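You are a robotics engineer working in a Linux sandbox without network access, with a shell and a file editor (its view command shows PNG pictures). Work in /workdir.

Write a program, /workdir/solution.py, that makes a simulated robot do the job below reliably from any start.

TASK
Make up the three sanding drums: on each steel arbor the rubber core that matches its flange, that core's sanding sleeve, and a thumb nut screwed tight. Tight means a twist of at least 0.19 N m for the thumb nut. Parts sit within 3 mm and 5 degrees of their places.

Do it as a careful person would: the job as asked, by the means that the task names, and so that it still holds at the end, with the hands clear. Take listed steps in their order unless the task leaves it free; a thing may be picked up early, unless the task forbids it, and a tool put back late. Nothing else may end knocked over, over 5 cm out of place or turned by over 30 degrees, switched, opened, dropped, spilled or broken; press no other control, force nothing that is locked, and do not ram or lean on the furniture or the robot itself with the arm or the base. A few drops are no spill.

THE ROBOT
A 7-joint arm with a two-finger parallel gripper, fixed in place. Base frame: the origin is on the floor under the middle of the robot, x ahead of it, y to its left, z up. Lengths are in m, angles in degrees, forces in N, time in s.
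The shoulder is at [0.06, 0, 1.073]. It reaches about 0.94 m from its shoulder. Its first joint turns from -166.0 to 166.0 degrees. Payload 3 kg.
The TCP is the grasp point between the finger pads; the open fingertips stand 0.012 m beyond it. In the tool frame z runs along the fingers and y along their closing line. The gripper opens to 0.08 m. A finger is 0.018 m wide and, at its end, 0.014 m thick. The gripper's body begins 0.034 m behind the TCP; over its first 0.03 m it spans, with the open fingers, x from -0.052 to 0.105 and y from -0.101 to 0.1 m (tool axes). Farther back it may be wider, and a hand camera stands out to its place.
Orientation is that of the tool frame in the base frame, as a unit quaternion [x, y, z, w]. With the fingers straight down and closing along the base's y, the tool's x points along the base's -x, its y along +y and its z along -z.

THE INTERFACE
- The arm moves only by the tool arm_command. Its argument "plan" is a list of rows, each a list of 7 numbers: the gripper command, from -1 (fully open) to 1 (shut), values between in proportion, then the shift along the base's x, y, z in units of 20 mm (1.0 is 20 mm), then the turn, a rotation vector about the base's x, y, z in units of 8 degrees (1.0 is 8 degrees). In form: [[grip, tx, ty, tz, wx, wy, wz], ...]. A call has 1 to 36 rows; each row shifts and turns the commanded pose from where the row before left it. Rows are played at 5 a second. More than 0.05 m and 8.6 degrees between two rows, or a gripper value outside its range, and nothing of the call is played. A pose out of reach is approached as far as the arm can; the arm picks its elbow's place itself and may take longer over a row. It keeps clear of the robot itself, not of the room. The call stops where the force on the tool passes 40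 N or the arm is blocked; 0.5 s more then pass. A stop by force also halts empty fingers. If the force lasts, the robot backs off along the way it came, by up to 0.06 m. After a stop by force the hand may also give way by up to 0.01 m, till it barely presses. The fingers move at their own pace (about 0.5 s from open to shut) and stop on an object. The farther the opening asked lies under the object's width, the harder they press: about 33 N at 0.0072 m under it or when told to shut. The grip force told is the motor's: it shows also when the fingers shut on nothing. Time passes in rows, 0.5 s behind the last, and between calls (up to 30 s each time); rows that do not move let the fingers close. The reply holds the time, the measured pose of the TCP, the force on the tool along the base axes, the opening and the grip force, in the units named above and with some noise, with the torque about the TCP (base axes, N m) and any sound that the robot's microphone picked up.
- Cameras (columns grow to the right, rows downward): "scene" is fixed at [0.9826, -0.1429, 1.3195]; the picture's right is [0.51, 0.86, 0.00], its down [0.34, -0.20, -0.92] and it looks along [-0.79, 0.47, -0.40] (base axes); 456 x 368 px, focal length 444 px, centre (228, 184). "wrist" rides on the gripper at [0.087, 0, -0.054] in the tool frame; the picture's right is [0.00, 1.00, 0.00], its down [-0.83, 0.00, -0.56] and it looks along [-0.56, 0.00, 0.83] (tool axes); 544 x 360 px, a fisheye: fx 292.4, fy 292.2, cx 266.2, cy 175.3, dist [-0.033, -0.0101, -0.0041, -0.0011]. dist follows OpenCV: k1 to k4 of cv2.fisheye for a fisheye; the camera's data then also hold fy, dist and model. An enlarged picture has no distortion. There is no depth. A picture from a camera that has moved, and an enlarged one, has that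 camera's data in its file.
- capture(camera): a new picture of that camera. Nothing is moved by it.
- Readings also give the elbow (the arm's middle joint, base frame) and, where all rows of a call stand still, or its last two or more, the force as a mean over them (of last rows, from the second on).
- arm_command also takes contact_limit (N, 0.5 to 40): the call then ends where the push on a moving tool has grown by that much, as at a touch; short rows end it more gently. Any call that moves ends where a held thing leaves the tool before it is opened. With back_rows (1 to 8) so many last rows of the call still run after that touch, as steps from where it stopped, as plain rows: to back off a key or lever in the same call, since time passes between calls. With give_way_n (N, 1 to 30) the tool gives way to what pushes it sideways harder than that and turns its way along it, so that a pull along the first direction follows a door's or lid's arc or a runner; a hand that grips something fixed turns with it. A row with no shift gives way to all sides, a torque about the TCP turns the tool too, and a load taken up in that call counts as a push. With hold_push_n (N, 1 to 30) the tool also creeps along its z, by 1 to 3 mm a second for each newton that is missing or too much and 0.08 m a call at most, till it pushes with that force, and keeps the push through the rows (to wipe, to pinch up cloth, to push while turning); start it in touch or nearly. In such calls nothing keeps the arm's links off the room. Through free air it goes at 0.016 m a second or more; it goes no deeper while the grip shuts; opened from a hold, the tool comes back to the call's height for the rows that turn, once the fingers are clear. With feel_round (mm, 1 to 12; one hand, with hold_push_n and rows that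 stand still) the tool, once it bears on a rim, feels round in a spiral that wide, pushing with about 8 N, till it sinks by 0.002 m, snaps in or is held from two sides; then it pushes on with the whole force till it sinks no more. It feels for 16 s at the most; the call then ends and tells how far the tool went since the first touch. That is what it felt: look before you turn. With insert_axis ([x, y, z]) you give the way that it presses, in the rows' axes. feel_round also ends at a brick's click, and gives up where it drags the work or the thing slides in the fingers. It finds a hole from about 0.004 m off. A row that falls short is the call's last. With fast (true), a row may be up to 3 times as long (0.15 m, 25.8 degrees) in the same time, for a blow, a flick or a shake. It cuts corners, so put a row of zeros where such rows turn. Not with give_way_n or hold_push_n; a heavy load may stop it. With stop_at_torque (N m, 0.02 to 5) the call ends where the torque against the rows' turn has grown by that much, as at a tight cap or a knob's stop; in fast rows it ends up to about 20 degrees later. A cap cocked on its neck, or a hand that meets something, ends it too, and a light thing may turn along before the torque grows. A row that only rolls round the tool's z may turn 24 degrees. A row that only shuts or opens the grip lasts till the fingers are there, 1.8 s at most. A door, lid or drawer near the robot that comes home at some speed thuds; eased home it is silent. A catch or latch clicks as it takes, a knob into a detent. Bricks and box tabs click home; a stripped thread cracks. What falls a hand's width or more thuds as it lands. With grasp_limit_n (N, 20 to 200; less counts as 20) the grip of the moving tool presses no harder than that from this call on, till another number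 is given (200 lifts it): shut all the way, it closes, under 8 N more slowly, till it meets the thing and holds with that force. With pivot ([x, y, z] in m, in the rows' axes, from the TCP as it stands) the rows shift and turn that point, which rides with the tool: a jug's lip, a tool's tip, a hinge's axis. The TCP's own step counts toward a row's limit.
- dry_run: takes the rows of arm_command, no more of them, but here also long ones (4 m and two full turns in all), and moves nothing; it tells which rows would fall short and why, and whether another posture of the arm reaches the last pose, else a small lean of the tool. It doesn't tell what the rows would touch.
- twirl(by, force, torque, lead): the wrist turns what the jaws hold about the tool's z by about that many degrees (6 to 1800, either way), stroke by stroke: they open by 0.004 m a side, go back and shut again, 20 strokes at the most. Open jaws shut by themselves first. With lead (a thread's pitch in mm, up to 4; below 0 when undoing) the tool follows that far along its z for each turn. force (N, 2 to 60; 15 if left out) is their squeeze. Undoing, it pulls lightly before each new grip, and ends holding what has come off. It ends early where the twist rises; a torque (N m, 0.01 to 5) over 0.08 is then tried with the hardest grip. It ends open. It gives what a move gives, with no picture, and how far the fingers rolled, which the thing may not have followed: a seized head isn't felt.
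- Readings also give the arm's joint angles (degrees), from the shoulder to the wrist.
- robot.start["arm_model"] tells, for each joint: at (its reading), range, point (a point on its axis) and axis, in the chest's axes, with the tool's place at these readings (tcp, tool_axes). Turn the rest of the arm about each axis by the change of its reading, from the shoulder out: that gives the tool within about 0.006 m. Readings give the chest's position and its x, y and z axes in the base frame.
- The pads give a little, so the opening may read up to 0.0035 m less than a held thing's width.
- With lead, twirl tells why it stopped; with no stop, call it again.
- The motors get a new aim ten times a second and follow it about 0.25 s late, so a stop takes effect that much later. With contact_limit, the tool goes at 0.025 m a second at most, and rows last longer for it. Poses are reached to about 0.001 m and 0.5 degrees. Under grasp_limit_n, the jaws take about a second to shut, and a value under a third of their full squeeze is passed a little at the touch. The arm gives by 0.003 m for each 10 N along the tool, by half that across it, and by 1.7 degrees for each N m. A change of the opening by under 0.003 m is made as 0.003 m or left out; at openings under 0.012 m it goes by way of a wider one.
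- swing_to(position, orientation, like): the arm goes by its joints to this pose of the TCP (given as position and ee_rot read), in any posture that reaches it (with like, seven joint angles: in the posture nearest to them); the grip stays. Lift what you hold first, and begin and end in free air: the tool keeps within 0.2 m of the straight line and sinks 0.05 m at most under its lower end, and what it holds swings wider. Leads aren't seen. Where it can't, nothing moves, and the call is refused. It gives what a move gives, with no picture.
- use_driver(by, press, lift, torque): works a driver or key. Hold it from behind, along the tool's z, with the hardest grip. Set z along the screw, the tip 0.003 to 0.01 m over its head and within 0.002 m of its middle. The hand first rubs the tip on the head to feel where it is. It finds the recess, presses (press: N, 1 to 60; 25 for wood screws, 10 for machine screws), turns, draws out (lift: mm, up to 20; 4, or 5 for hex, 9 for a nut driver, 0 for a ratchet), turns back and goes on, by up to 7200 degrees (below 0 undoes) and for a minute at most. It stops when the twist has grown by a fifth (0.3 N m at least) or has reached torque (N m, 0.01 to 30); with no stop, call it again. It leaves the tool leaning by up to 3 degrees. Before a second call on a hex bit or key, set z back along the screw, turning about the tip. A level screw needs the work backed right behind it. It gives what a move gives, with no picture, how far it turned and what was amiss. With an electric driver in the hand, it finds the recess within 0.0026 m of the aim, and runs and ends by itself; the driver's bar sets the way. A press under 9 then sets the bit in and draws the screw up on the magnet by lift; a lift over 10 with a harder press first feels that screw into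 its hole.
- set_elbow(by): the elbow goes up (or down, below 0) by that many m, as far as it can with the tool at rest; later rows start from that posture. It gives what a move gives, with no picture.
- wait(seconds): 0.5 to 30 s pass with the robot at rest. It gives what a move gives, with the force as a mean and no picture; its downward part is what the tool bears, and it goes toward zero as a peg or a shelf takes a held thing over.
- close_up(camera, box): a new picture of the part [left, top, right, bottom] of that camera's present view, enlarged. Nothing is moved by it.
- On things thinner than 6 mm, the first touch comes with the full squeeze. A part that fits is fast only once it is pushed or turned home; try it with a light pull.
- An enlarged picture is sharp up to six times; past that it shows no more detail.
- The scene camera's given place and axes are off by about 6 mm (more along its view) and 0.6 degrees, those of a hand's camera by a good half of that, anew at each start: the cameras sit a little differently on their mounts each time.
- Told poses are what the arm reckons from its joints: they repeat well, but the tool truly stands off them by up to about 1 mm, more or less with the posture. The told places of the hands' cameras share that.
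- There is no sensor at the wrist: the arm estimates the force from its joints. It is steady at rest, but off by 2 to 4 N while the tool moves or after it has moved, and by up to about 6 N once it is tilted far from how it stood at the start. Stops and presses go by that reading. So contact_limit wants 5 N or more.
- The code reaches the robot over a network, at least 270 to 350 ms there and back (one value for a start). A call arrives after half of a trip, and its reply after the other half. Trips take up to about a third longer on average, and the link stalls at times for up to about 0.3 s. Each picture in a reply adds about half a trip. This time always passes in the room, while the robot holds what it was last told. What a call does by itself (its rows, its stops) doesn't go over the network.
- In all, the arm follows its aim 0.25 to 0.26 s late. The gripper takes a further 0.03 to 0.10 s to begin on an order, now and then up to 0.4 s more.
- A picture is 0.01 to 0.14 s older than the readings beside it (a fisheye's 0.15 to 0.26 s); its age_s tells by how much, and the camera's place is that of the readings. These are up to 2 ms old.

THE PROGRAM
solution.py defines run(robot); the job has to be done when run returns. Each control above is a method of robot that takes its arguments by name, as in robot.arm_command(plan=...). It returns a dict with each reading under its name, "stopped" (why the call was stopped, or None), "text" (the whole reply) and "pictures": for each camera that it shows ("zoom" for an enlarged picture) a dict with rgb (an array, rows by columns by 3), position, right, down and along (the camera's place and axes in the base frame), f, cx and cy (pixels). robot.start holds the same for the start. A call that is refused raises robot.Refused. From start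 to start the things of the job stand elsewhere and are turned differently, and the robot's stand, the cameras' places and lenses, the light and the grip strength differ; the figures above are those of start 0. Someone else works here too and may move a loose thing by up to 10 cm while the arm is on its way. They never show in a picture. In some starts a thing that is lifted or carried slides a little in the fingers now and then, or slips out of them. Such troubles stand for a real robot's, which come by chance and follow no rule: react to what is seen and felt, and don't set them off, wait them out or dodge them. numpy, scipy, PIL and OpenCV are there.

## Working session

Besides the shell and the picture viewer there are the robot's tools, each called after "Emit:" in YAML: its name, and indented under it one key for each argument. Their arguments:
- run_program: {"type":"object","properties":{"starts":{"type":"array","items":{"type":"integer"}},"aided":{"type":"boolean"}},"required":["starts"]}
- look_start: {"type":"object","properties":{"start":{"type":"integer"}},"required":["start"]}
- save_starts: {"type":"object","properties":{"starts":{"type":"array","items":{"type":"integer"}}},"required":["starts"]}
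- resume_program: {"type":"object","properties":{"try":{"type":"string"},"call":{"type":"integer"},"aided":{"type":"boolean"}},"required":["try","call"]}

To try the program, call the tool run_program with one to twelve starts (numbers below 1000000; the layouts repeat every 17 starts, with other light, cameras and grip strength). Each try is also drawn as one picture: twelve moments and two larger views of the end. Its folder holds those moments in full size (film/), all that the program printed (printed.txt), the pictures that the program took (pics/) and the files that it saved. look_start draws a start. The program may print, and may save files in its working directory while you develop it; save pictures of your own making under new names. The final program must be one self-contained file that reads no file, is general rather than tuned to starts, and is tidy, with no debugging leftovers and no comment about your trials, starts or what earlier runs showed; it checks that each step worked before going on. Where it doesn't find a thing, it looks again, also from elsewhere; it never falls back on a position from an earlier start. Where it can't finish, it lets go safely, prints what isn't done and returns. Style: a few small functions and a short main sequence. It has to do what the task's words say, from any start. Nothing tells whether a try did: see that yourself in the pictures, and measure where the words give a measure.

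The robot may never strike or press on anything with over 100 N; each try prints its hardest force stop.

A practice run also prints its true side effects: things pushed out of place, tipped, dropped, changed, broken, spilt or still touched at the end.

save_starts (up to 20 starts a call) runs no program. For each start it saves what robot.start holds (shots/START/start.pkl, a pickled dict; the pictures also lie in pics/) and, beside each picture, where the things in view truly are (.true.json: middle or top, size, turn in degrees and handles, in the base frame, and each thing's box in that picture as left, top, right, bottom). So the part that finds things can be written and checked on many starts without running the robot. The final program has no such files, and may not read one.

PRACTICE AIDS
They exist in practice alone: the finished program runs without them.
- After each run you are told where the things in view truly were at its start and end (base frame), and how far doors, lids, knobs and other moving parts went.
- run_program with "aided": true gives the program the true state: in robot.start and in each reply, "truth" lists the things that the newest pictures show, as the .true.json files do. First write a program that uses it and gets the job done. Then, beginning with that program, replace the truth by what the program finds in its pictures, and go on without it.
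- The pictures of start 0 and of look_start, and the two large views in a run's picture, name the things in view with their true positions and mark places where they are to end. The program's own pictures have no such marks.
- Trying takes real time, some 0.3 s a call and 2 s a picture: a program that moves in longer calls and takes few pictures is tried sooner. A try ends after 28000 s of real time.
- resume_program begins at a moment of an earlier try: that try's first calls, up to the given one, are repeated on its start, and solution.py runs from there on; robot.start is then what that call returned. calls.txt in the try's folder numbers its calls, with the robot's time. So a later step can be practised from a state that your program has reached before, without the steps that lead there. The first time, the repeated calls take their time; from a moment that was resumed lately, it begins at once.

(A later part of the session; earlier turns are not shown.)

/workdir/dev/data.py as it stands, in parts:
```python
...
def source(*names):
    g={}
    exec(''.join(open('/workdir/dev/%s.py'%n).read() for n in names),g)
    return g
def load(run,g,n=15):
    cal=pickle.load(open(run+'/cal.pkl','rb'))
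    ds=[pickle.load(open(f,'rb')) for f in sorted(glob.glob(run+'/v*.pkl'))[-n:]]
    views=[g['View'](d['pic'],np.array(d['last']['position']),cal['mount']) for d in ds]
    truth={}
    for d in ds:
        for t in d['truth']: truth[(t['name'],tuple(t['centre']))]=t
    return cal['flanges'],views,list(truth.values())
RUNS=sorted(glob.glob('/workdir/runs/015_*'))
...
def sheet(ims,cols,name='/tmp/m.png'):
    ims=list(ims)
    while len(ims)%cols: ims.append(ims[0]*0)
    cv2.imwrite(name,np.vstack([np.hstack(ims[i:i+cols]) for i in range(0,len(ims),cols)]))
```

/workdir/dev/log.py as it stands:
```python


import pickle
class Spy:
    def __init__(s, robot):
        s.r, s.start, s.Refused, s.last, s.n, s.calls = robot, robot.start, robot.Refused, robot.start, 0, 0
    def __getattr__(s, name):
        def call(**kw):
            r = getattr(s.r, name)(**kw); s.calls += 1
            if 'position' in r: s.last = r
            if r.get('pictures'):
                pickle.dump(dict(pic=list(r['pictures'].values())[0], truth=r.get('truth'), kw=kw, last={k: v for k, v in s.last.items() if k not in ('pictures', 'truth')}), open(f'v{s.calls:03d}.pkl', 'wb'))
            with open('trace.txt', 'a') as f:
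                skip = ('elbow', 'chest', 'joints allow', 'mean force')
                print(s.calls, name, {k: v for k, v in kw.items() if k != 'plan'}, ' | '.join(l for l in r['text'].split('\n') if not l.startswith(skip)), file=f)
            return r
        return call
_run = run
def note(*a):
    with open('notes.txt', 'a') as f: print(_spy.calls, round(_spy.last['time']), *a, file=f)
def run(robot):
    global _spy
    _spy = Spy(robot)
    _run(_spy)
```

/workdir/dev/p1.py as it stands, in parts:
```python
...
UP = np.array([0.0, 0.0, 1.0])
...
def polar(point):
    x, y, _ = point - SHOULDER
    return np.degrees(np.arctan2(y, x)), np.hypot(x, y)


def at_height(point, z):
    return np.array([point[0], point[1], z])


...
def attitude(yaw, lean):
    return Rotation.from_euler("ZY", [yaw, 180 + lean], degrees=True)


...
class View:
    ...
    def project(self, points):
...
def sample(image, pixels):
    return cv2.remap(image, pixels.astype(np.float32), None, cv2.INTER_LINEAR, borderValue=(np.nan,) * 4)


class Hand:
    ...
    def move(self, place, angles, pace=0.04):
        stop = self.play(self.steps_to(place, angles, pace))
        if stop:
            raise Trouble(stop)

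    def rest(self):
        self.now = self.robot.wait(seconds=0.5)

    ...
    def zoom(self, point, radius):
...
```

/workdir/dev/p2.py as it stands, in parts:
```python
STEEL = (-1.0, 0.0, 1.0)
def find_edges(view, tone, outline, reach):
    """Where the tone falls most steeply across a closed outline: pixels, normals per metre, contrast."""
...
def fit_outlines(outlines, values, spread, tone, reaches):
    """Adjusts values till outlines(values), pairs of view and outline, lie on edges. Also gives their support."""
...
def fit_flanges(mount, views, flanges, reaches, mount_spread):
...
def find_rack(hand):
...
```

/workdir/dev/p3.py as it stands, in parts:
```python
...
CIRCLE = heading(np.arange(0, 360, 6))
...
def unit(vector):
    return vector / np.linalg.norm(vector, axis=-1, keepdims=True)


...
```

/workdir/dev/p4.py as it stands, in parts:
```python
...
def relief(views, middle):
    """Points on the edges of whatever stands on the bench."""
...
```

View /tmp/m.png

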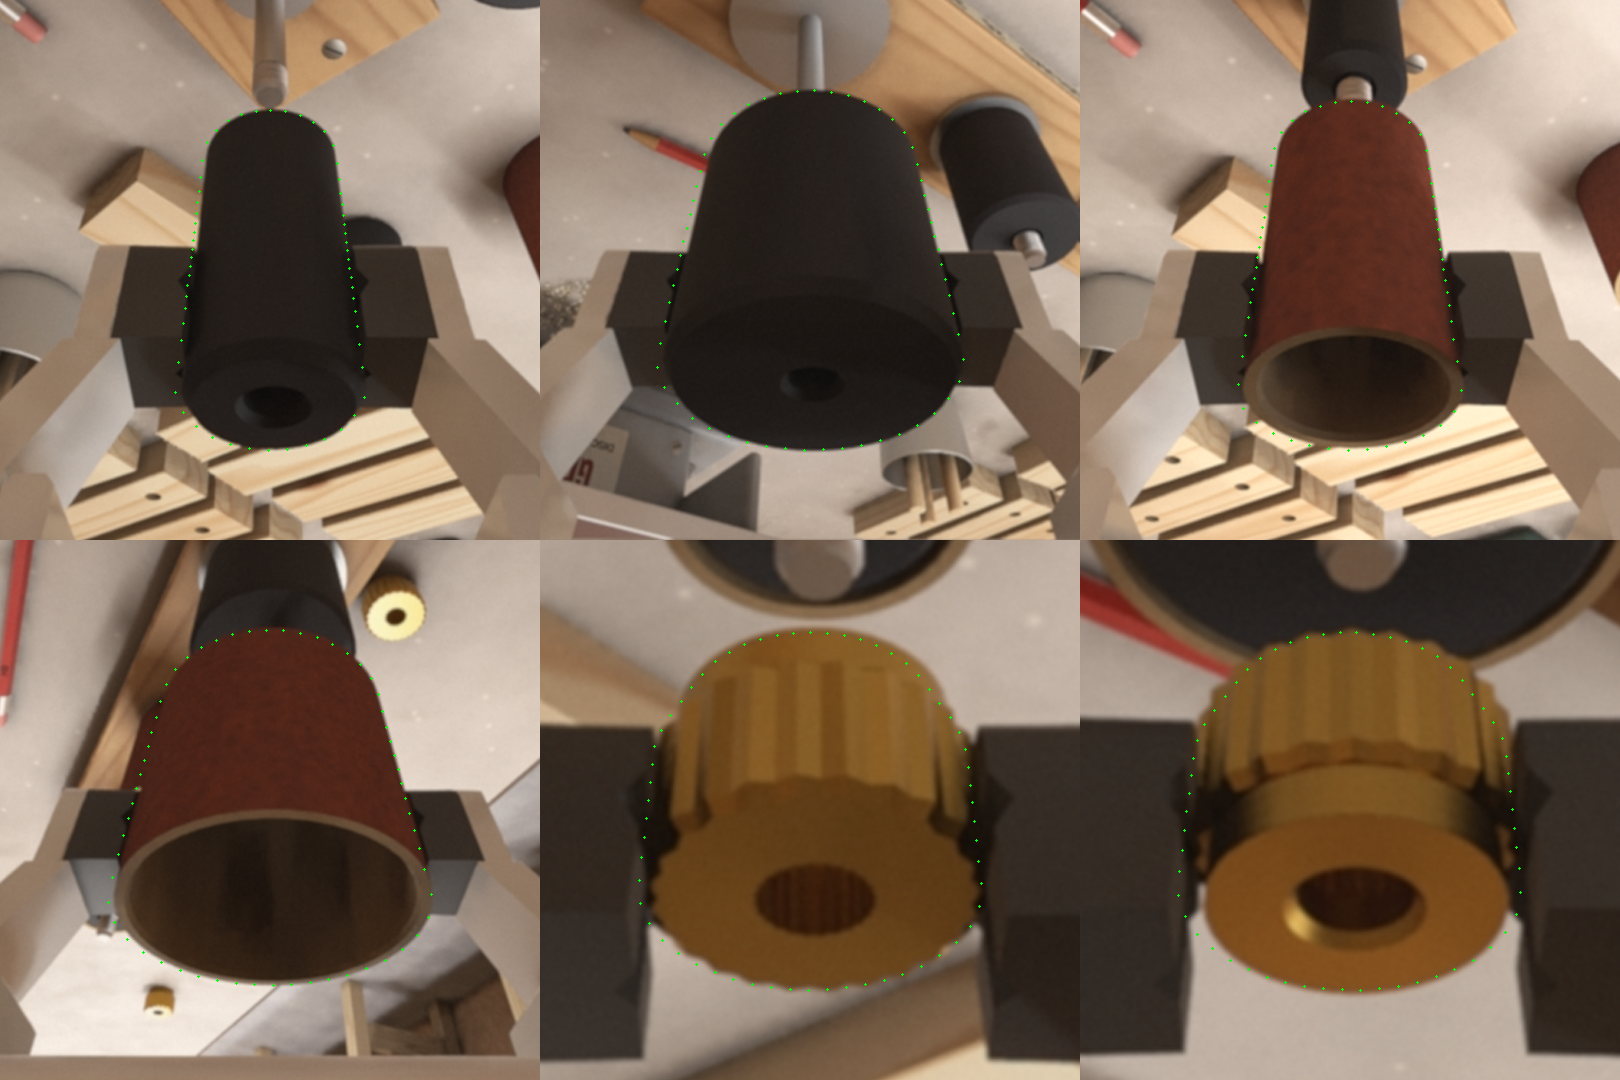

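```bash
cd /workdir && grep -h -A1 "left the tool" runs/016_*/trace.txt | cut -c1-420 | sed 's/the commanded pose is now the measured one//; s/joint angles.*//' ; echo; grep -h -B2 "passed its limit" runs/016_*/trace.txt | cut -c1-520; grep -B3 TROUBLE runs/016_start7/notes.txt | cut -c1-150
```

```text
223 arm_command {} time: 342.0 | position: [0.5444, 0.062, 0.9775] | ee_rot: [-0.32, 0.947, -0.001, -0.002] | contact_force: [-1.4, -0.4, -0.1] | wrist_torque: [-0.08, -0.09, 0.07] | grip_width: 0.0 | finger_force: 29.2 | 
224 wait {'seconds': 0.5} time: 343.4 | position: [0.5443, 0.0622, 0.9775] | ee_rot: [-0.32, 0.947, -0.001, -0.002] | contact_force: [-0.9, 0.3, -0.1] | wrist_torque: [-0.15, 0.0, -0.02] | grip_width: 0.0 | finger_force: 29.3 | 
--
322 arm_command {} time: 499.5 | position: [0.5876, 0.302, 0.9777] | ee_rot: [-0.499, 0.866, 0.0, 0.0] | contact_force: [0.3, -1.1, 0.2] | wrist_torque: [-0.12, 0.06, 0.28] | grip_width: 0.0 | finger_force: 27.9 | 
323 wait {'seconds': 0.5} time: 500.9 | position: [0.5875, 0.3022, 0.9774] | ee_rot: [-0.499, 0.866, 0.0, -0.001] | contact_force: [0.4, -0.8, 0.8] | wrist_torque: [-0.15, 0.05, 0.25] | grip_width: 0.0 | finger_force: 28.6 | 
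--
182 arm_command {} time: 260.9 | position: [0.1291, 0.6111, 0.9985] | ee_rot: [0.836, -0.548, -0.001, -0.002] | contact_force: [-0.3, 0.2, 0.9] | wrist_torque: [0.04, -0.11, -0.07] | grip_width: 0.0359 | finger_force: 0.0 | 
183 wait {'seconds': 0.5} time: 262.2 | position: [0.1291, 0.6113, 0.9987] | ee_rot: [0.836, -0.548, -0.001, -0.002] | contact_force: [-0.3, 0.3, 1.0] | wrist_torque: [0.02, -0.09, -0.07] | grip_width: 0.0 | finger_force: 7.6 | 
--
279 arm_command {} time: 413.9 | position: [0.1206, 0.6088, 0.9422] | ee_rot: [0.841, -0.54, 0.001, -0.002] | contact_force: [0.1, -0.8, 1.7] | wrist_torque: [0.08, 0.01, -0.11] | grip_width: 0.0 | finger_force: 25.3 | 
280 wait {'seconds': 0.5} time: 415.2 | position: [0.1207, 0.6086, 0.942] | ee_rot: [0.841, -0.541, 0.002, -0.001] | contact_force: [-0.2, 0.0, 2.1] | wrist_torque: [0.07, 0.05, 0.0] | grip_width: 0.0 | finger_force: 24.9 | 
--
397 arm_command {} time: 591.8 | position: [0.0233, 0.6303, 0.9772] | ee_rot: [0.988, -0.155, 0.002, 0.0] | contact_force: [-0.7, -0.4, 2.0] | wrist_torque: [0.01, -0.09, 0.03] | grip_width: 0.0 | finger_force: 25.4 | 
398 wait {'seconds': 0.5} time: 593.1 | position: [0.0235, 0.6303, 0.9771] | ee_rot: [0.988, -0.155, 0.002, 0.0] | contact_force: [-0.6, 0.0, 1.8] | wrist_torque: [-0.02, -0.09, 0.02] | grip_width: 0.0 | finger_force: 25.0 | 
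--
85 arm_command {} time: 115.5 | position: [0.5456, 0.3465, 0.9707] | ee_rot: [-0.473, 0.881, -0.002, 0.0] | contact_force: [0.0, 0.8, -1.5] | wrist_torque: [0.06, -0.05, 0.08] | grip_width: 0.0033 | finger_force: 0.1 | 
86 wait {'seconds': 0.5} time: 116.8 | position: [0.5455, 0.3466, 0.9706] | ee_rot: [-0.472, 0.882, -0.002, 0.0] | contact_force: [-0.3, 0.5, -1.2] | wrist_torque: [0.11, 0.05, 0.07] | grip_width: 0.0 | finger_force: 5.6 | 
--
128 arm_command {} time: 189.0 | position: [0.5969, 0.2396, 0.982] | ee_rot: [-0.258, 0.966, 0.001, 0.003] | contact_force: [-1.6, 1.8, 0.3] | wrist_torque: [-0.27, 0.0, -0.08] | grip_width: 0.0288 | finger_force: 0.1 | 
129 wait {'seconds': 0.5} time: 190.3 | position: [0.5968, 0.2396, 0.9817] | ee_rot: [-0.258, 0.966, 0.001, 0.003] | contact_force: [-1.0, 1.2, -0.1] | wrist_torque: [-0.15, -0.07, 0.02] | grip_width: 0.0 | finger_force: 27.7 | 

251 close_up {'camera': 'wrist', 'box': [181, 64, 361, 243]} 2.75 times; it has an f, cx and cy of its own
252 arm_command {} time: 371.4 | position: [0.7943, 0.1718, 1.0091] | ee_rot: [0.46, 0.878, -0.065, 0.115] | contact_force: [0.5, 0.3, -0.4] | wrist_torque: [0.02, 0.12, 0.13] | grip_width: 0.0558 | finger_force: 0.1 | joint angles: [15.0, 38.9, 1.9, 72.4, -17.4, 65.4, 78.7]
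253 arm_command {} time: 372.6 | position: [0.7976, 0.1674, 0.9881] | ee_rot: [0.46, 0.878, -0.059, 0.117] | contact_force: [-2.3, 0.3, 3.0] | wrist_torque: [0.22, -0.18, 0.01] | grip_width: 0.0525 | finger_force: 0.0 | joint angles: [14.5, 39.7, 1.8, 74.3, -17.4, 61.8, 78.7] | stops so far: 1, the hardest at 40 N | stopped in row 1: the force on the tool passed its limit at 40 N (the readings are from after the stop); the commanded pose is now the measured one
--
292 wait {'seconds': 0.5} time: 459.7 | position: [-0.0157, -0.7197, 0.9754] | ee_rot: [0.465, 0.85, -0.119, 0.219] | contact_force: [0.7, -1.2, -0.3] | wrist_torque: [0.17, -0.09, -0.03] | grip_width: 0.0363 | finger_force: 0.1 | joint angles: [-112.6, 28.5, 16.5, 101.8, 22.3, 30.7, -59.3]
293 close_up {'camera': 'wrist', 'box': [184, 50, 342, 207]} 3.11 times; it has an f, cx and cy of its own
294 arm_command {'contact_limit': 8} time: 463.4 | position: [-0.0051, -0.7386, 0.9355] | ee_rot: [0.466, 0.848, -0.127, 0.22] | contact_force: [-0.3, 0.1, 0.5] | wrist_torque: [0.15, -0.32, -0.06] | grip_width: 0.0363 | finger_force: 0.0 | joint angles: [-110.2, 34.6, 15.9, 98.8, 21.8, 26.2, -59.1] | stops so far: 1, the hardest at 40 N | stopped in row 12: the force on the tool passed its limit at 40 N (the readings are from after the stop); the commanded pose is now the measured one
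214 337 close nut 0.0123 1.0 0.79 [ 183.4 -612.4  949.8] [-1.5  1.3  0. ]
214 337 plan nut 0.0123 -4.06 36 -29
218 343 close nut 0.0123 1.0 0.83 [  14.4 -766.3  868.3] [-1.2  0.8  0. ]
219 347 TROUBLE stopped in row 12: the force on the tool changed by as much as was asked; the commanded pose now lies on the row's line, as far along 
--
289 454 close nut 0.0123 1.0 0.85 [ 106.4 -612.5  949.8] [-1.4  1.2  0. ]
289 454 plan nut 0.0123 -4.47 36 -29
293 460 close nut 0.0123 1.0 0.83 [  14.4 -766.2  868.3] [-1.   1.1  0. ]
294 463 TROUBLE stopped in row 12: the force on the tool passed its limit at 40 N (the readings are from after the stop); the commanded pose is now th
--
344 531 nut [(np.float64(0.98), 0.0123, [0.0154, -0.7671, 0.8683]), (np.float64(0.54), 0.0123, [-0.357, -0.745, 0.8683])]
344 531 plan nut 0.0123 -3.43 36 -29
348 542 close nut 0.0123 1.0 0.85 [  14.1 -765.9  868.3] [-1.3  1.3  0. ]
349 546 TROUBLE stopped in row 12: the force on the tool changed by as much as was asked; the commanded pose now lies on the row's line, as far along 
```

```bash
cd /workdir && grep -h "^219 \|^349 " runs/016_start7/trace.txt | cut -c1-700; cat > /tmp/f.py <<'E'
import sys,time,re; sys.path.insert(0,'/workdir/dev')
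from data import *
g=source('p1','p2','p3','p4','r1'); globals().update(g)
np.set_printoptions(precision=1,suppress=True,linewidth=170)
for r in RUNS:
    fl,views,truth=load(r,g)
    P=relief(views,fl[1]-0.024*UP); al=unit(fl[0]-fl[2]); ac=np.cross(al,UP)
    Q=np.c_[(P-fl[1])@al,(P-fl[1])@ac,P[:,2]-fl[0,2]+0.024]*1000
    m=(Q[:,2]>100)&(Q[:,1]>120)&(Q[:,1]<200)&(abs(Q[:,0]+70)<150)
    print(r[-7:],m.sum(),np.percentile(Q[m],[5,25,50,75,95],axis=0).T.ravel())
E
python /tmp/f.py; ls runs/016_start7/film
```

```text
219 arm_command {'contact_limit': 8} time: 346.8 | position: [-0.003, -0.7383, 0.934] | ee_rot: [0.466, 0.848, -0.122, 0.221] | contact_force: [1.5, -0.8, 1.1] | wrist_torque: [0.34, -0.13, -0.19] | grip_width: 0.0371 | finger_force: 0.1 | joint angles: [-109.7, 34.7, 15.4, 98.5, 22.3, 27.0, -59.2] | stopped in row 12: the force on the tool changed by as much as was asked; the commanded pose now lies on the row's line, as far along as the tool got
349 arm_command {'contact_limit': 8} time: 546.1 | position: [-0.0037, -0.7374, 0.9357] | ee_rot: [0.464, 0.849, -0.121, 0.222] | contact_force: [-0.1, -0.5, 0.8] | wrist_torque: [0.33, -0.07, 0.06] | grip_width: 0.0364 | finger_force: 0.1 | joint angles: [-104.1, 33.9, 8.9, 98.0, 29.2, 28.6, -63.8] | stops so far: 1, the hardest at 40 N | stopped in row 12: the force on the tool changed by as much as was asked; the commanded pose now lies on the row's line, as far along as the tool got
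_start1 175 [-151.  -118.   -64.    -1.    26.9  164.   167.   170.   173.   176.   120.   120.   124.   124.   124. ]
start11 236 [-172.7 -112.6  -63.9   -3.9   32.9  164.   167.   170.   173.   176.   120.   124.   124.   124.   128. ]
start12 129 [-149.8 -131.5 -106.1  -78.5    8.5  164.   166.2  170.4  172.5  174.7  120.   120.   124.   124.   128. ]
start13 120 [-183.9 -160.5 -110.2   14.3   38.3  170.   172.9  173.2  176.   176.3  116.   116.   116.   116.   116. ]
start16 41 [-165.7 -147.7 -123.7 -111.7  -99.7  167.3  170.2  173.1  173.2  173.3  120.   120.   120.   120.   124. ]
_start2 110 [-178.  -154.    -8.5   17.    47.   164.   170.   170.   173.   176.   120.   120.   120.   120.   128. ]
_start3 152 [-154. -127.  -28.   14.   38.  164.  167.  170.  173.  176.  120.  120.  120.  124.  124.]
_start4 87 [-154.  -119.5  -79.   -40.   -22.   167.   170.   173.   176.   179.   104.   104.   120.   120.   124. ]
_start6 74 [-125.  -108.2  -53.5  -31.   -16.   161.   167.   173.   176.   179.   104.   104.   104.   124.   132. ]
_start7 167 [-123.   -96.9  -60.9  -33.9   -4.8  163.   166.   169.   172.1  175.1  104.   104.   124.   124.   124. ]
_start9 190 [-142.  -108.3  -49.    -7.    35.   167.   167.   170.   173.   176.   104.   120.   120.   124.   124. ]
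00_0s.png
01_28s.png
02_60s.png
03_84s.png
04_112s.png
05_142s.png
06_202s.png
07_250s.png
08_309s.png
09_386s.png
10_540s.png
11_615s.png
```

View /workdir/runs/016_start7/film.png

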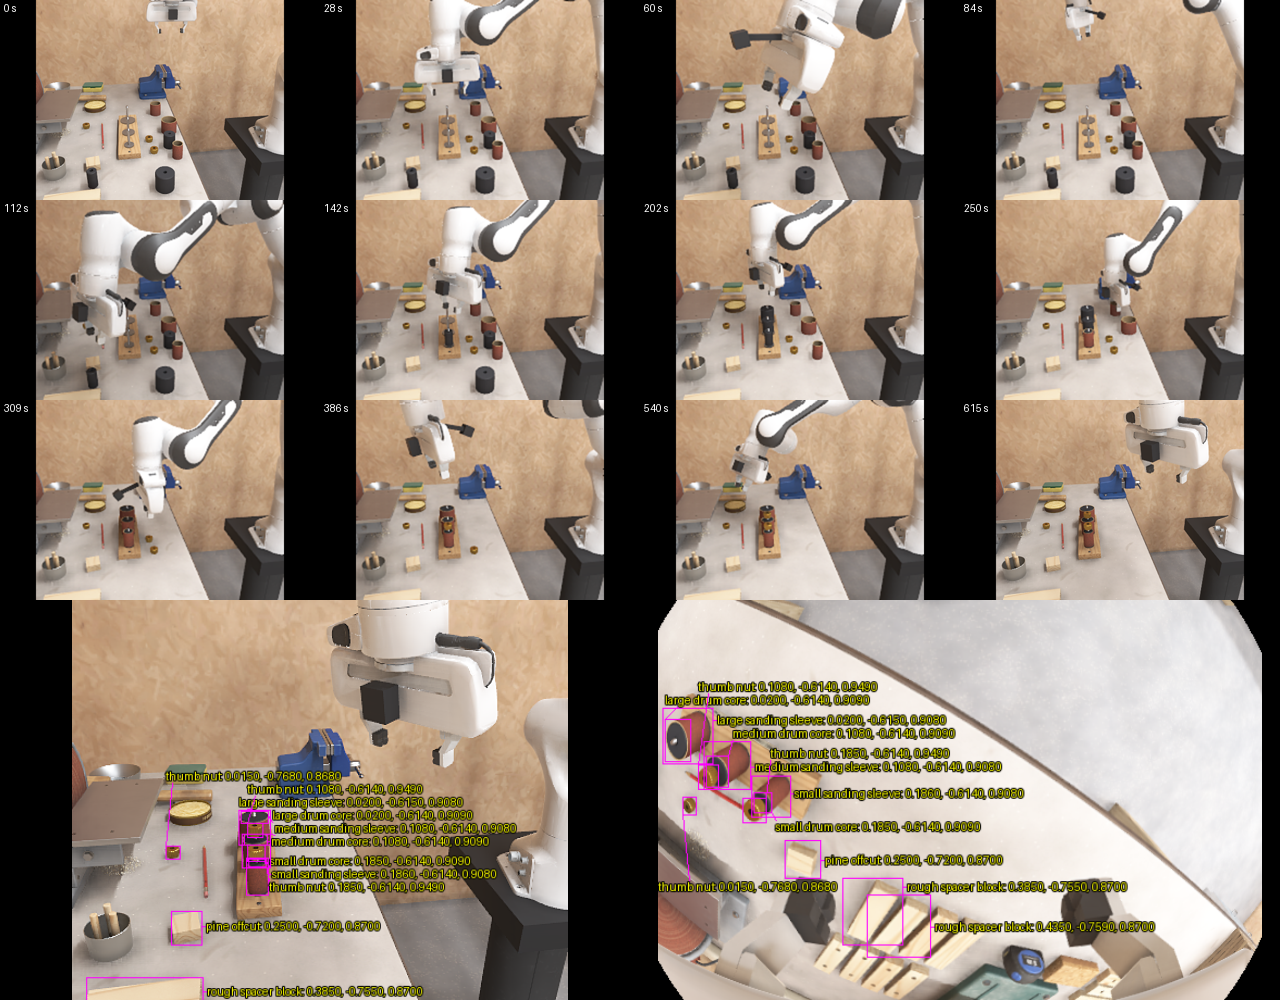

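```bash
cd /workdir && cat > /tmp/f.py <<'E'
import sys,time,re; sys.path.insert(0,'/workdir/dev')
from data import *
g=source('p1','p2','p3','p4','r1'); globals().update(g)
ims=[]
for r in ('runs/015_start7','runs/015_start13'):
    fl,views,truth=load(r,g)
    al=unit(fl[0]-fl[2]); ac=np.cross(al,UP)
    a,c=np.meshgrid(np.arange(-.24,.1,.001),np.arange(.1,.28,.001))
    G=at_height(fl[1],0.982)+a[...,None]*al+c[...,None]*ac
    for v in views: ims.append(np.uint8(np.nan_to_num(np.exp(sample(v.logs,v.project(G)))-12).clip(0,255))[...,::-1])
sheet(ims,5)
E
python /tmp/f.py
```

```text
(no output)
```

View /tmp/m.png

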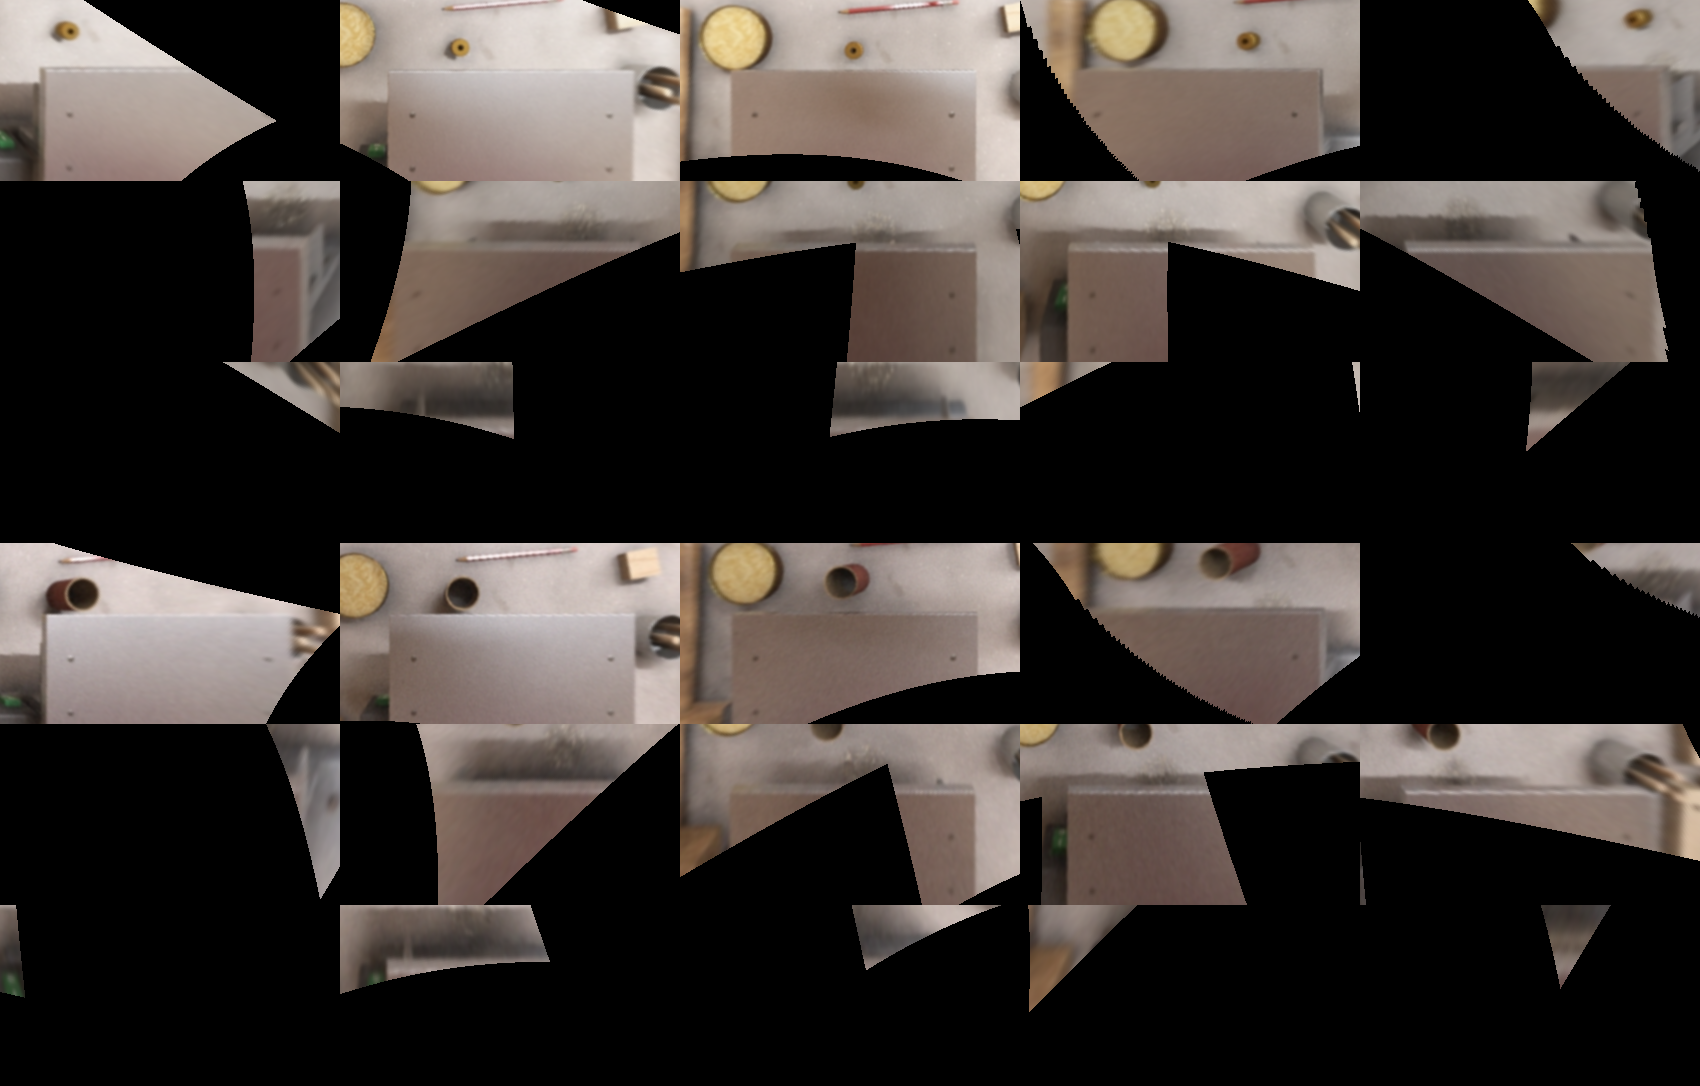

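```bash
cd /workdir && cat dev/p1.py dev/p2.py > solution.py && cat >> solution.py <<'E'

def run(robot):
    hand = Hand(robot)
    flanges = find_rack(hand)
    pickle.dump(dict(flanges=flanges, mount=hand.mount), open('cal.pkl', 'wb'))
    b = polar(flanges[1])[0]
    for yaw, lean in ((165, 0), (165, 25), (100, 0), (30, 0), (30, -22), (-30, 0), (-85, 0)):
        for h in (0.16, 0.24, 0.085, 0.12):
            angles = b + yaw, lean
            hand.move(flanges[1] - attitude(*angles).apply((h + abs(lean) / 2000) * UP), angles)
            hand.rest()
            for size in range(3):
                hand.zoom(flanges[size] + 0.01 * UP, 0.05); note('view', yaw, lean, h, size)
E
cat dev/log.py >> solution.py
```

```text
(no output)
```

Emit:
run_program:
  starts: [0,1,12]
  aided: true

```text
start 0: the program ran to its end; ended at 170 s after 169 calls; force stops 0; side effects: none; picture: runs/017_start0/film.png
truly, at the start (base frame, m): small drum core middle [0.362, 0.093, 0.885], turned -81.0 degrees; small sanding sleeve middle [0.452, 0.065, 0.884], turned -149.0 degrees; medium drum core middle [0.432, 0.334, 0.885], turned -95.0 degrees; medium sanding sleeve middle [0.446, -0.013, 0.884], turned 64.0 degrees; large drum core middle [0.487, 0.514, 0.885], turned 86.0 degrees; large sanding sleeve middle [0.54, 0.403, 0.884], turned -95.0 degrees; thumb nut middle [0.392, 0.179, 0.868], turned -37.0 degrees; thumb nut middle [0.428, 0.455, 0.868], turned 39.0 degrees; thumb nut middle [0.438, 0.255, 0.868], turned 17.0 degrees
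truly, at the end (base frame, m): small drum core middle [0.362, 0.093, 0.885], turned -81.0 degrees; small sanding sleeve middle [0.452, 0.065, 0.884], turned -149.0 degrees; medium drum core middle [0.432, 0.334, 0.885], turned -95.0 degrees; medium sanding sleeve middle [0.446, -0.013, 0.884], turned 64.0 degrees; large drum core middle [0.487, 0.514, 0.885], turned 86.0 degrees; large sanding sleeve middle [0.54, 0.403, 0.884], turned -95.0 degrees; thumb nut middle [0.392, 0.179, 0.868], turned -37.0 degrees; thumb nut middle [0.428, 0.455, 0.868], turned 39.0 degrees; thumb nut middle [0.438, 0.255, 0.868], turned 17.0 degrees; pencil middle [0.605, 0.18, 0.864], turned -85.0 degrees; pine offcut middle [0.62, 0.35, 0.87], turned -80.0 degrees; dowel pin middle [0.72, 0.356, 0.894], turned -90.0 degrees; dowel pin middle [0.708, 0.377, 0.894], turned -90.0 degrees; dowel tin middle [0.72, 0.37, 0.88], turned -90.0 degrees; dowel pin middle [0.732, 0.377, 0.894], turned -90.0 degrees; sanding disc middle [0.826, 0.14, 0.99], turned to 0.0 degrees (shut 0.0, open 360.0)
truly, parts that move: sanding disc turns from 0 (shut) to 360 (open) degrees: 0 at the start, 0 to 0 on the way, 0 at the end; vice jaw slides from 0 (shut) to 80 (open) mm: 0 at the start, 0 to 0 on the way, 0 at the end
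measured 0.84 [[514.3, 285.0, 883.7], [514.3, 208.1, 883.7], [514.3, 120.0, 883.7]] [0.07693487 0.0881098 ]

start 1: the program ran to its end; ended at 165 s after 169 calls; force stops 0; side effects: none; picture: runs/017_start1/film.png
truly, at the start (base frame, m): small drum core middle [0.608, -0.038, 0.885], turned -123.0 degrees; small sanding sleeve middle [0.684, 0.0, 0.884], turned -174.0 degrees; medium drum core middle [0.576, 0.307, 0.885], turned -69.0 degrees; medium sanding sleeve middle [0.524, 0.201, 0.884], turned 105.0 degrees; large drum core middle [0.446, 0.31, 0.885], turned 112.0 degrees; large sanding sleeve middle [0.467, 0.109, 0.884], turned 38.0 degrees; thumb nut middle [0.662, 0.14, 0.868], turned -110.0 degrees; thumb nut middle [0.505, 0.467, 0.868], turned -157.0 degrees; thumb nut middle [0.489, 0.011, 0.868], turned -173.0 degrees; vice jaw middle [0.434, -0.25, 0.93], slid to 0.0 (shut 0.0, open 0.08); vice screw bar middle [0.359, -0.25, 0.906], turned to 0.0 degrees (shut 0.0, open 200.0); open wax tin middle [0.75, -0.1, 0.871], turned -90.0 degrees
truly, at the end (base frame, m): small drum core middle [0.608, -0.038, 0.885], turned -123.0 degrees; small sanding sleeve middle [0.684, 0.0, 0.884], turned -174.0 degrees; medium drum core middle [0.576, 0.307, 0.885], turned -69.0 degrees; medium sanding sleeve middle [0.524, 0.201, 0.884], turned 105.0 degrees; large drum core middle [0.446, 0.31, 0.885], turned 112.0 degrees; large sanding sleeve middle [0.467, 0.109, 0.884], turned 38.0 degrees; thumb nut middle [0.662, 0.14, 0.868], turned -110.0 degrees; thumb nut middle [0.505, 0.467, 0.868], turned -157.0 degrees; thumb nut middle [0.489, 0.011, 0.868], turned -173.0 degrees; pencil middle [0.705, 0.13, 0.864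], turned -85.0 degrees; pine offcut middle [0.72, 0.3, 0.87], turned -80.0 degrees; dowel pin middle [0.82, 0.306, 0.894], turned -90.0 degrees; dowel pin middle [0.808, 0.327, 0.894], turned -90.0 degrees; dowel tin middle [0.82, 0.32, 0.88], turned -90.0 degrees; dowel pin middle [0.832, 0.327, 0.894], turned -90.0 degrees; sanding disc middle [0.926, 0.09, 0.99], turned to 0.0 degrees (shut 0.0, open 360.0)
truly, parts that move: vice jaw slides from 0 (shut) to 80 (open) mm: 0 at the start, 0 to 0 on the way, 0 at the end; vice screw bar turns from 0 (shut) to 200 (open) degrees: 0 at the start, 0 to 0 on the way, 0 at the end; sanding disc turns from 0 (shut) to 360 (open) degrees: 0 at the start, 0 to 0 on the way, 0 at the end
measured 0.83 [[614.3, 234.5, 883.9], [614.1, 157.5, 883.9], [614.1, 69.5, 883.9]] [0.0769747  0.08801654]

start 12: the program ran to its end; ended at 156 s after 169 calls; force stops 0; side effects: none; picture: runs/017_start12/film.png
truly, at the start (base frame, m): small drum core middle [0.264, 0.35, 0.885], turned -79.0 degrees; small sanding sleeve middle [0.447, 0.291, 0.884], turned -138.0 degrees; medium drum core middle [0.206, 0.667, 0.885], turned 47.0 degrees; medium sanding sleeve middle [0.354, 0.234, 0.884], turned -148.0 degrees; large drum core middle [0.209, 0.493, 0.885], turned -96.0 degrees; large sanding sleeve middle [0.13, 0.612, 0.884], turned 81.0 degrees; thumb nut middle [0.39, 0.341, 0.868], turned -34.0 degrees; thumb nut middle [0.023, 0.631, 0.868], turned 158.0 degrees; thumb nut middle [0.349, 0.371, 0.868], turned -50.0 degrees
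truly, at the end (base frame, m): small drum core middle [0.264, 0.35, 0.885], turned -79.0 degrees; small sanding sleeve middle [0.447, 0.291, 0.884], turned -138.0 degrees; medium drum core middle [0.206, 0.667, 0.885], turned 47.0 degrees; medium sanding sleeve middle [0.354, 0.234, 0.884], turned -148.0 degrees; large drum core middle [0.209, 0.493, 0.885], turned -96.0 degrees; large sanding sleeve middle [0.13, 0.612, 0.884], turned 81.0 degrees; thumb nut middle [0.39, 0.341, 0.868], turned -34.0 degrees; thumb nut middle [0.023, 0.631, 0.868], turned 158.0 degrees; thumb nut middle [0.349, 0.371, 0.868], turned -50.0 degrees; pencil middle [0.406, 0.52, 0.864], turned -40.0 degrees; pine offcut middle [0.297, 0.651, 0.87], turned -35.0 degrees; dowel pin middle [0.363, 0.726, 0.894], turned -45.0 degrees; dowel pin middle [0.34, 0.732, 0.894], turned -45.0 degrees; dowel tin middle [0.353, 0.736, 0.88], turned -45.0 degrees; dowel pin middle [0.357, 0.749, 0.894], turned -45.0 degrees; sanding disc middle [0.591, 0.648, 0.99], turned to 0.0 degrees (shut 0.0, open 360.0)
truly, parts that move: sanding disc turns from 0 (shut) to 360 (open) degrees: 0 at the start, 0 to 0 on the way, 0 at the end; vice jaw slides from 0 (shut) to 80 (open) mm: 0 at the start, 0 to 0 on the way, 0 at the end
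measured 0.82 [[267.9, 529.6, 883.7], [322.2, 475.3, 883.7], [384.5, 413.0, 883.7]] [0.07687678 0.08800847]
```

```bash
cd /workdir && cat > /tmp/g.py <<'E'
import sys,time,re; sys.path.insert(0,'/workdir/dev')
from data import *
g=source('p1','p2','p3','p4','r1'); globals().update(g)
np.set_printoptions(precision=2,suppress=True,linewidth=170)
ims=[]
for r in sorted(glob.glob('runs/017_*')):
    cal=pickle.load(open(r+'/cal.pkl','rb')); mount=cal['mount']; fl=cal['flanges']; V=[]
    for l in open(r+'/notes.txt'):
        w=l.split(); d=pickle.load(open(r+'/v%03d.pkl'%int(w[0]),'rb'))
        V.append((int(w[6]),View(d['pic'],np.array(d['last']['position']),mount),int(w[3]),int(w[4]),float(w[5]),Rotation.from_quat(d['last']['ee_rot'])))
    print(r,'old',mount*1000,fl[1]*1000)
    fl,sup=fit_flanges(mount,[v[:2] for v in V],fl,(0.004,0.002,0.001),0.005)
    print('   new',mount*1000,fl[1]*1000,sup)
    for size,v,yaw,lean,h,R in V:
        if size!=1: continue
        x,s=fit_outlines(lambda x:[(v,fl[1]+[*x,0]+0.022*CIRCLE)],np.zeros(2),0.003,STEEL,(0.002,0.001))
        yy=np.degrees(np.arctan2(*(-R.apply([1,0,0]))[1::-1]))
        print(f'{yaw} {lean} {h}',(attitude(yy,0).inv().apply([*x,0])*1000)[:2],end='\n' if h==0.12 else '  ')
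        if r.endswith('t1') and (yaw,lean) in((30,0),(165,0)) and h!=0.12:
            o=fl[1]+[*x,0]+0.022*CIRCLE; f,n,c=find_edges(v,STEEL,o,0.002); im=np.ascontiguousarray(v.picture['rgb'][...,::-1])
            for p,q,nn in zip(v.project(o),f,n):
                cv2.line(im,tuple(np.int32(p).tolist()),tuple(np.int32(p+(q-p)*10).tolist()),(0,255,0),1)
            ims.append(cv2.resize(im,(544,544)))
sheet(ims,3)
E
python /tmp/g.py
```

```text
runs/017_start0 old [ -0.39 -40.33 -99.75   5.49  -3.88   4.11] [514.31 208.1  883.74]
   new [  -1.58  -38.77 -100.7     0.3    -8.86    2.79] [514.25 207.99 884.13] 0.8267411736177888
165 0 0.16 [-0.05  0.01]  165 0 0.24 [0.26 0.07]  165 0 0.085 [-0.1  -0.17]  165 0 0.12 [0.07 0.04]
165 25 0.16 [-0.13  0.04]  165 25 0.24 [0.09 0.19]  165 25 0.085 [-0.14 -0.32]  165 25 0.12 [ 0.17 -0.08]
100 0 0.16 [ 0.14 -0.14]  100 0 0.24 [0.24 0.17]  100 0 0.085 [-0.28 -0.02]  100 0 0.12 [0.06 0.02]
30 0 0.16 [-0.08  0.01]  30 0 0.24 [-0.04 -0.18]  30 0 0.085 [-0.01  0.14]  30 0 0.12 [-0.12  0.03]
30 -22 0.16 [-0.03  0.1 ]  30 -22 0.24 [ 0.11 -0.19]  30 -22 0.085 [0.32 0.03]  30 -22 0.12 [-0.15  0.06]
-30 0 0.16 [0.01 0.03]  -30 0 0.24 [-0.06  0.  ]  -30 0 0.085 [0.2  0.11]  -30 0 0.12 [ 0.04 -0.13]
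-85 0 0.16 [ 0.08 -0.13]  -85 0 0.24 [-0.15 -0.05]  -85 0 0.085 [-0.17  0.07]  -85 0 0.12 [ 0.02 -0.09]
runs/017_start1 old [ -2.86 -42.31 -92.98  12.35  -0.06   0.73] [614.15 157.54 883.89]
   new [ -3.08 -39.9  -93.71   3.05  -0.32  -3.09] [614.07 157.52 884.18] 0.827641526293069
165 0 0.16 [0.1  0.09]  165 0 0.24 [-0.02 -0.03]  165 0 0.085 [0.15 0.02]  165 0 0.12 [ 0.   -0.07]
165 25 0.16 [-0.01  0.04]  165 25 0.24 [-0.11  0.1 ]  165 25 0.085 [ 0.06 -0.2 ]  165 25 0.12 [ 0.07 -0.08]
100 0 0.16 [-0.1  -0.17]  100 0 0.24 [-0.03  0.01]  100 0 0.085 [-0.17  0.07]  100 0 0.12 [0.03 0.06]
30 0 0.16 [0.15 0.07]  30 0 0.24 [0.13 0.21]  30 0 0.085 [-0.32 -0.23]  30 0 0.12 [-0.02  0.1 ]
30 -22 0.16 [-0.13 -0.09]  30 -22 0.24 [0.12 0.01]  30 -22 0.085 [ 0.01 -0.01]  30 -22 0.12 [ 0.18 -0.28]
-30 0 0.16 [-0.03  0.2 ]  -30 0 0.24 [-0.04 -0.04]  -30 0 0.085 [-0.26 -0.16]  -30 0 0.12 [ 0.08 -0.08]
-85 0 0.16 [-0.15 -0.05]  -85 0 0.24 [ 0.02 -0.32]  -85 0 0.085 [-0.05 -0.02]  -85 0 0.12 [-0.2   0.23]
runs/017_start12 old [ -1.29 -42.99 -96.64   7.53  -0.41   4.02] [322.24 475.26 883.73]
   new [ -1.36 -40.91 -97.35  -0.99  -0.54   2.99] [322.29 475.19 883.79] 0.8532484717234216
165 0 0.16 [-0.1   0.08]  165 0 0.24 [0.1  0.08]  165 0 0.085 [ 0.08 -0.07]  165 0 0.12 [ 0.07 -0.09]
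165 25 0.16 [ 0.16 -0.13]  165 25 0.24 [ 0.04 -0.02]  165 25 0.085 [-0.09  0.  ]  165 25 0.12 [-0.03  0.1 ]
100 0 0.16 [0.02 0.12]  100 0 0.24 [-0.11  0.17]  100 0 0.085 [-0.17  0.08]  100 0 0.12 [ 0.06 -0.18]
30 0 0.16 [0.09 0.02]  30 0 0.24 [ 0.14 -0.03]  30 0 0.085 [-0.08  0.02]  30 0 0.12 [-0.1  0.1]
30 -22 0.16 [ 0.25 -0.35]  30 -22 0.24 [-0.27 -0.09]  30 -22 0.085 [-0.24 -0.1 ]  30 -22 0.12 [ 0.25 -0.17]
-30 0 0.16 [ 0.   -0.08]  -30 0 0.24 [-0.02  0.06]  -30 0 0.085 [0.   0.01]  -30 0 0.12 [0.04 0.  ]
-85 0 0.16 [-0.02  0.05]  -85 0 0.24 [ 0.02 -0.03]  -85 0 0.085 [0.17 0.08]  -85 0 0.12 [0.01 0.02]
```

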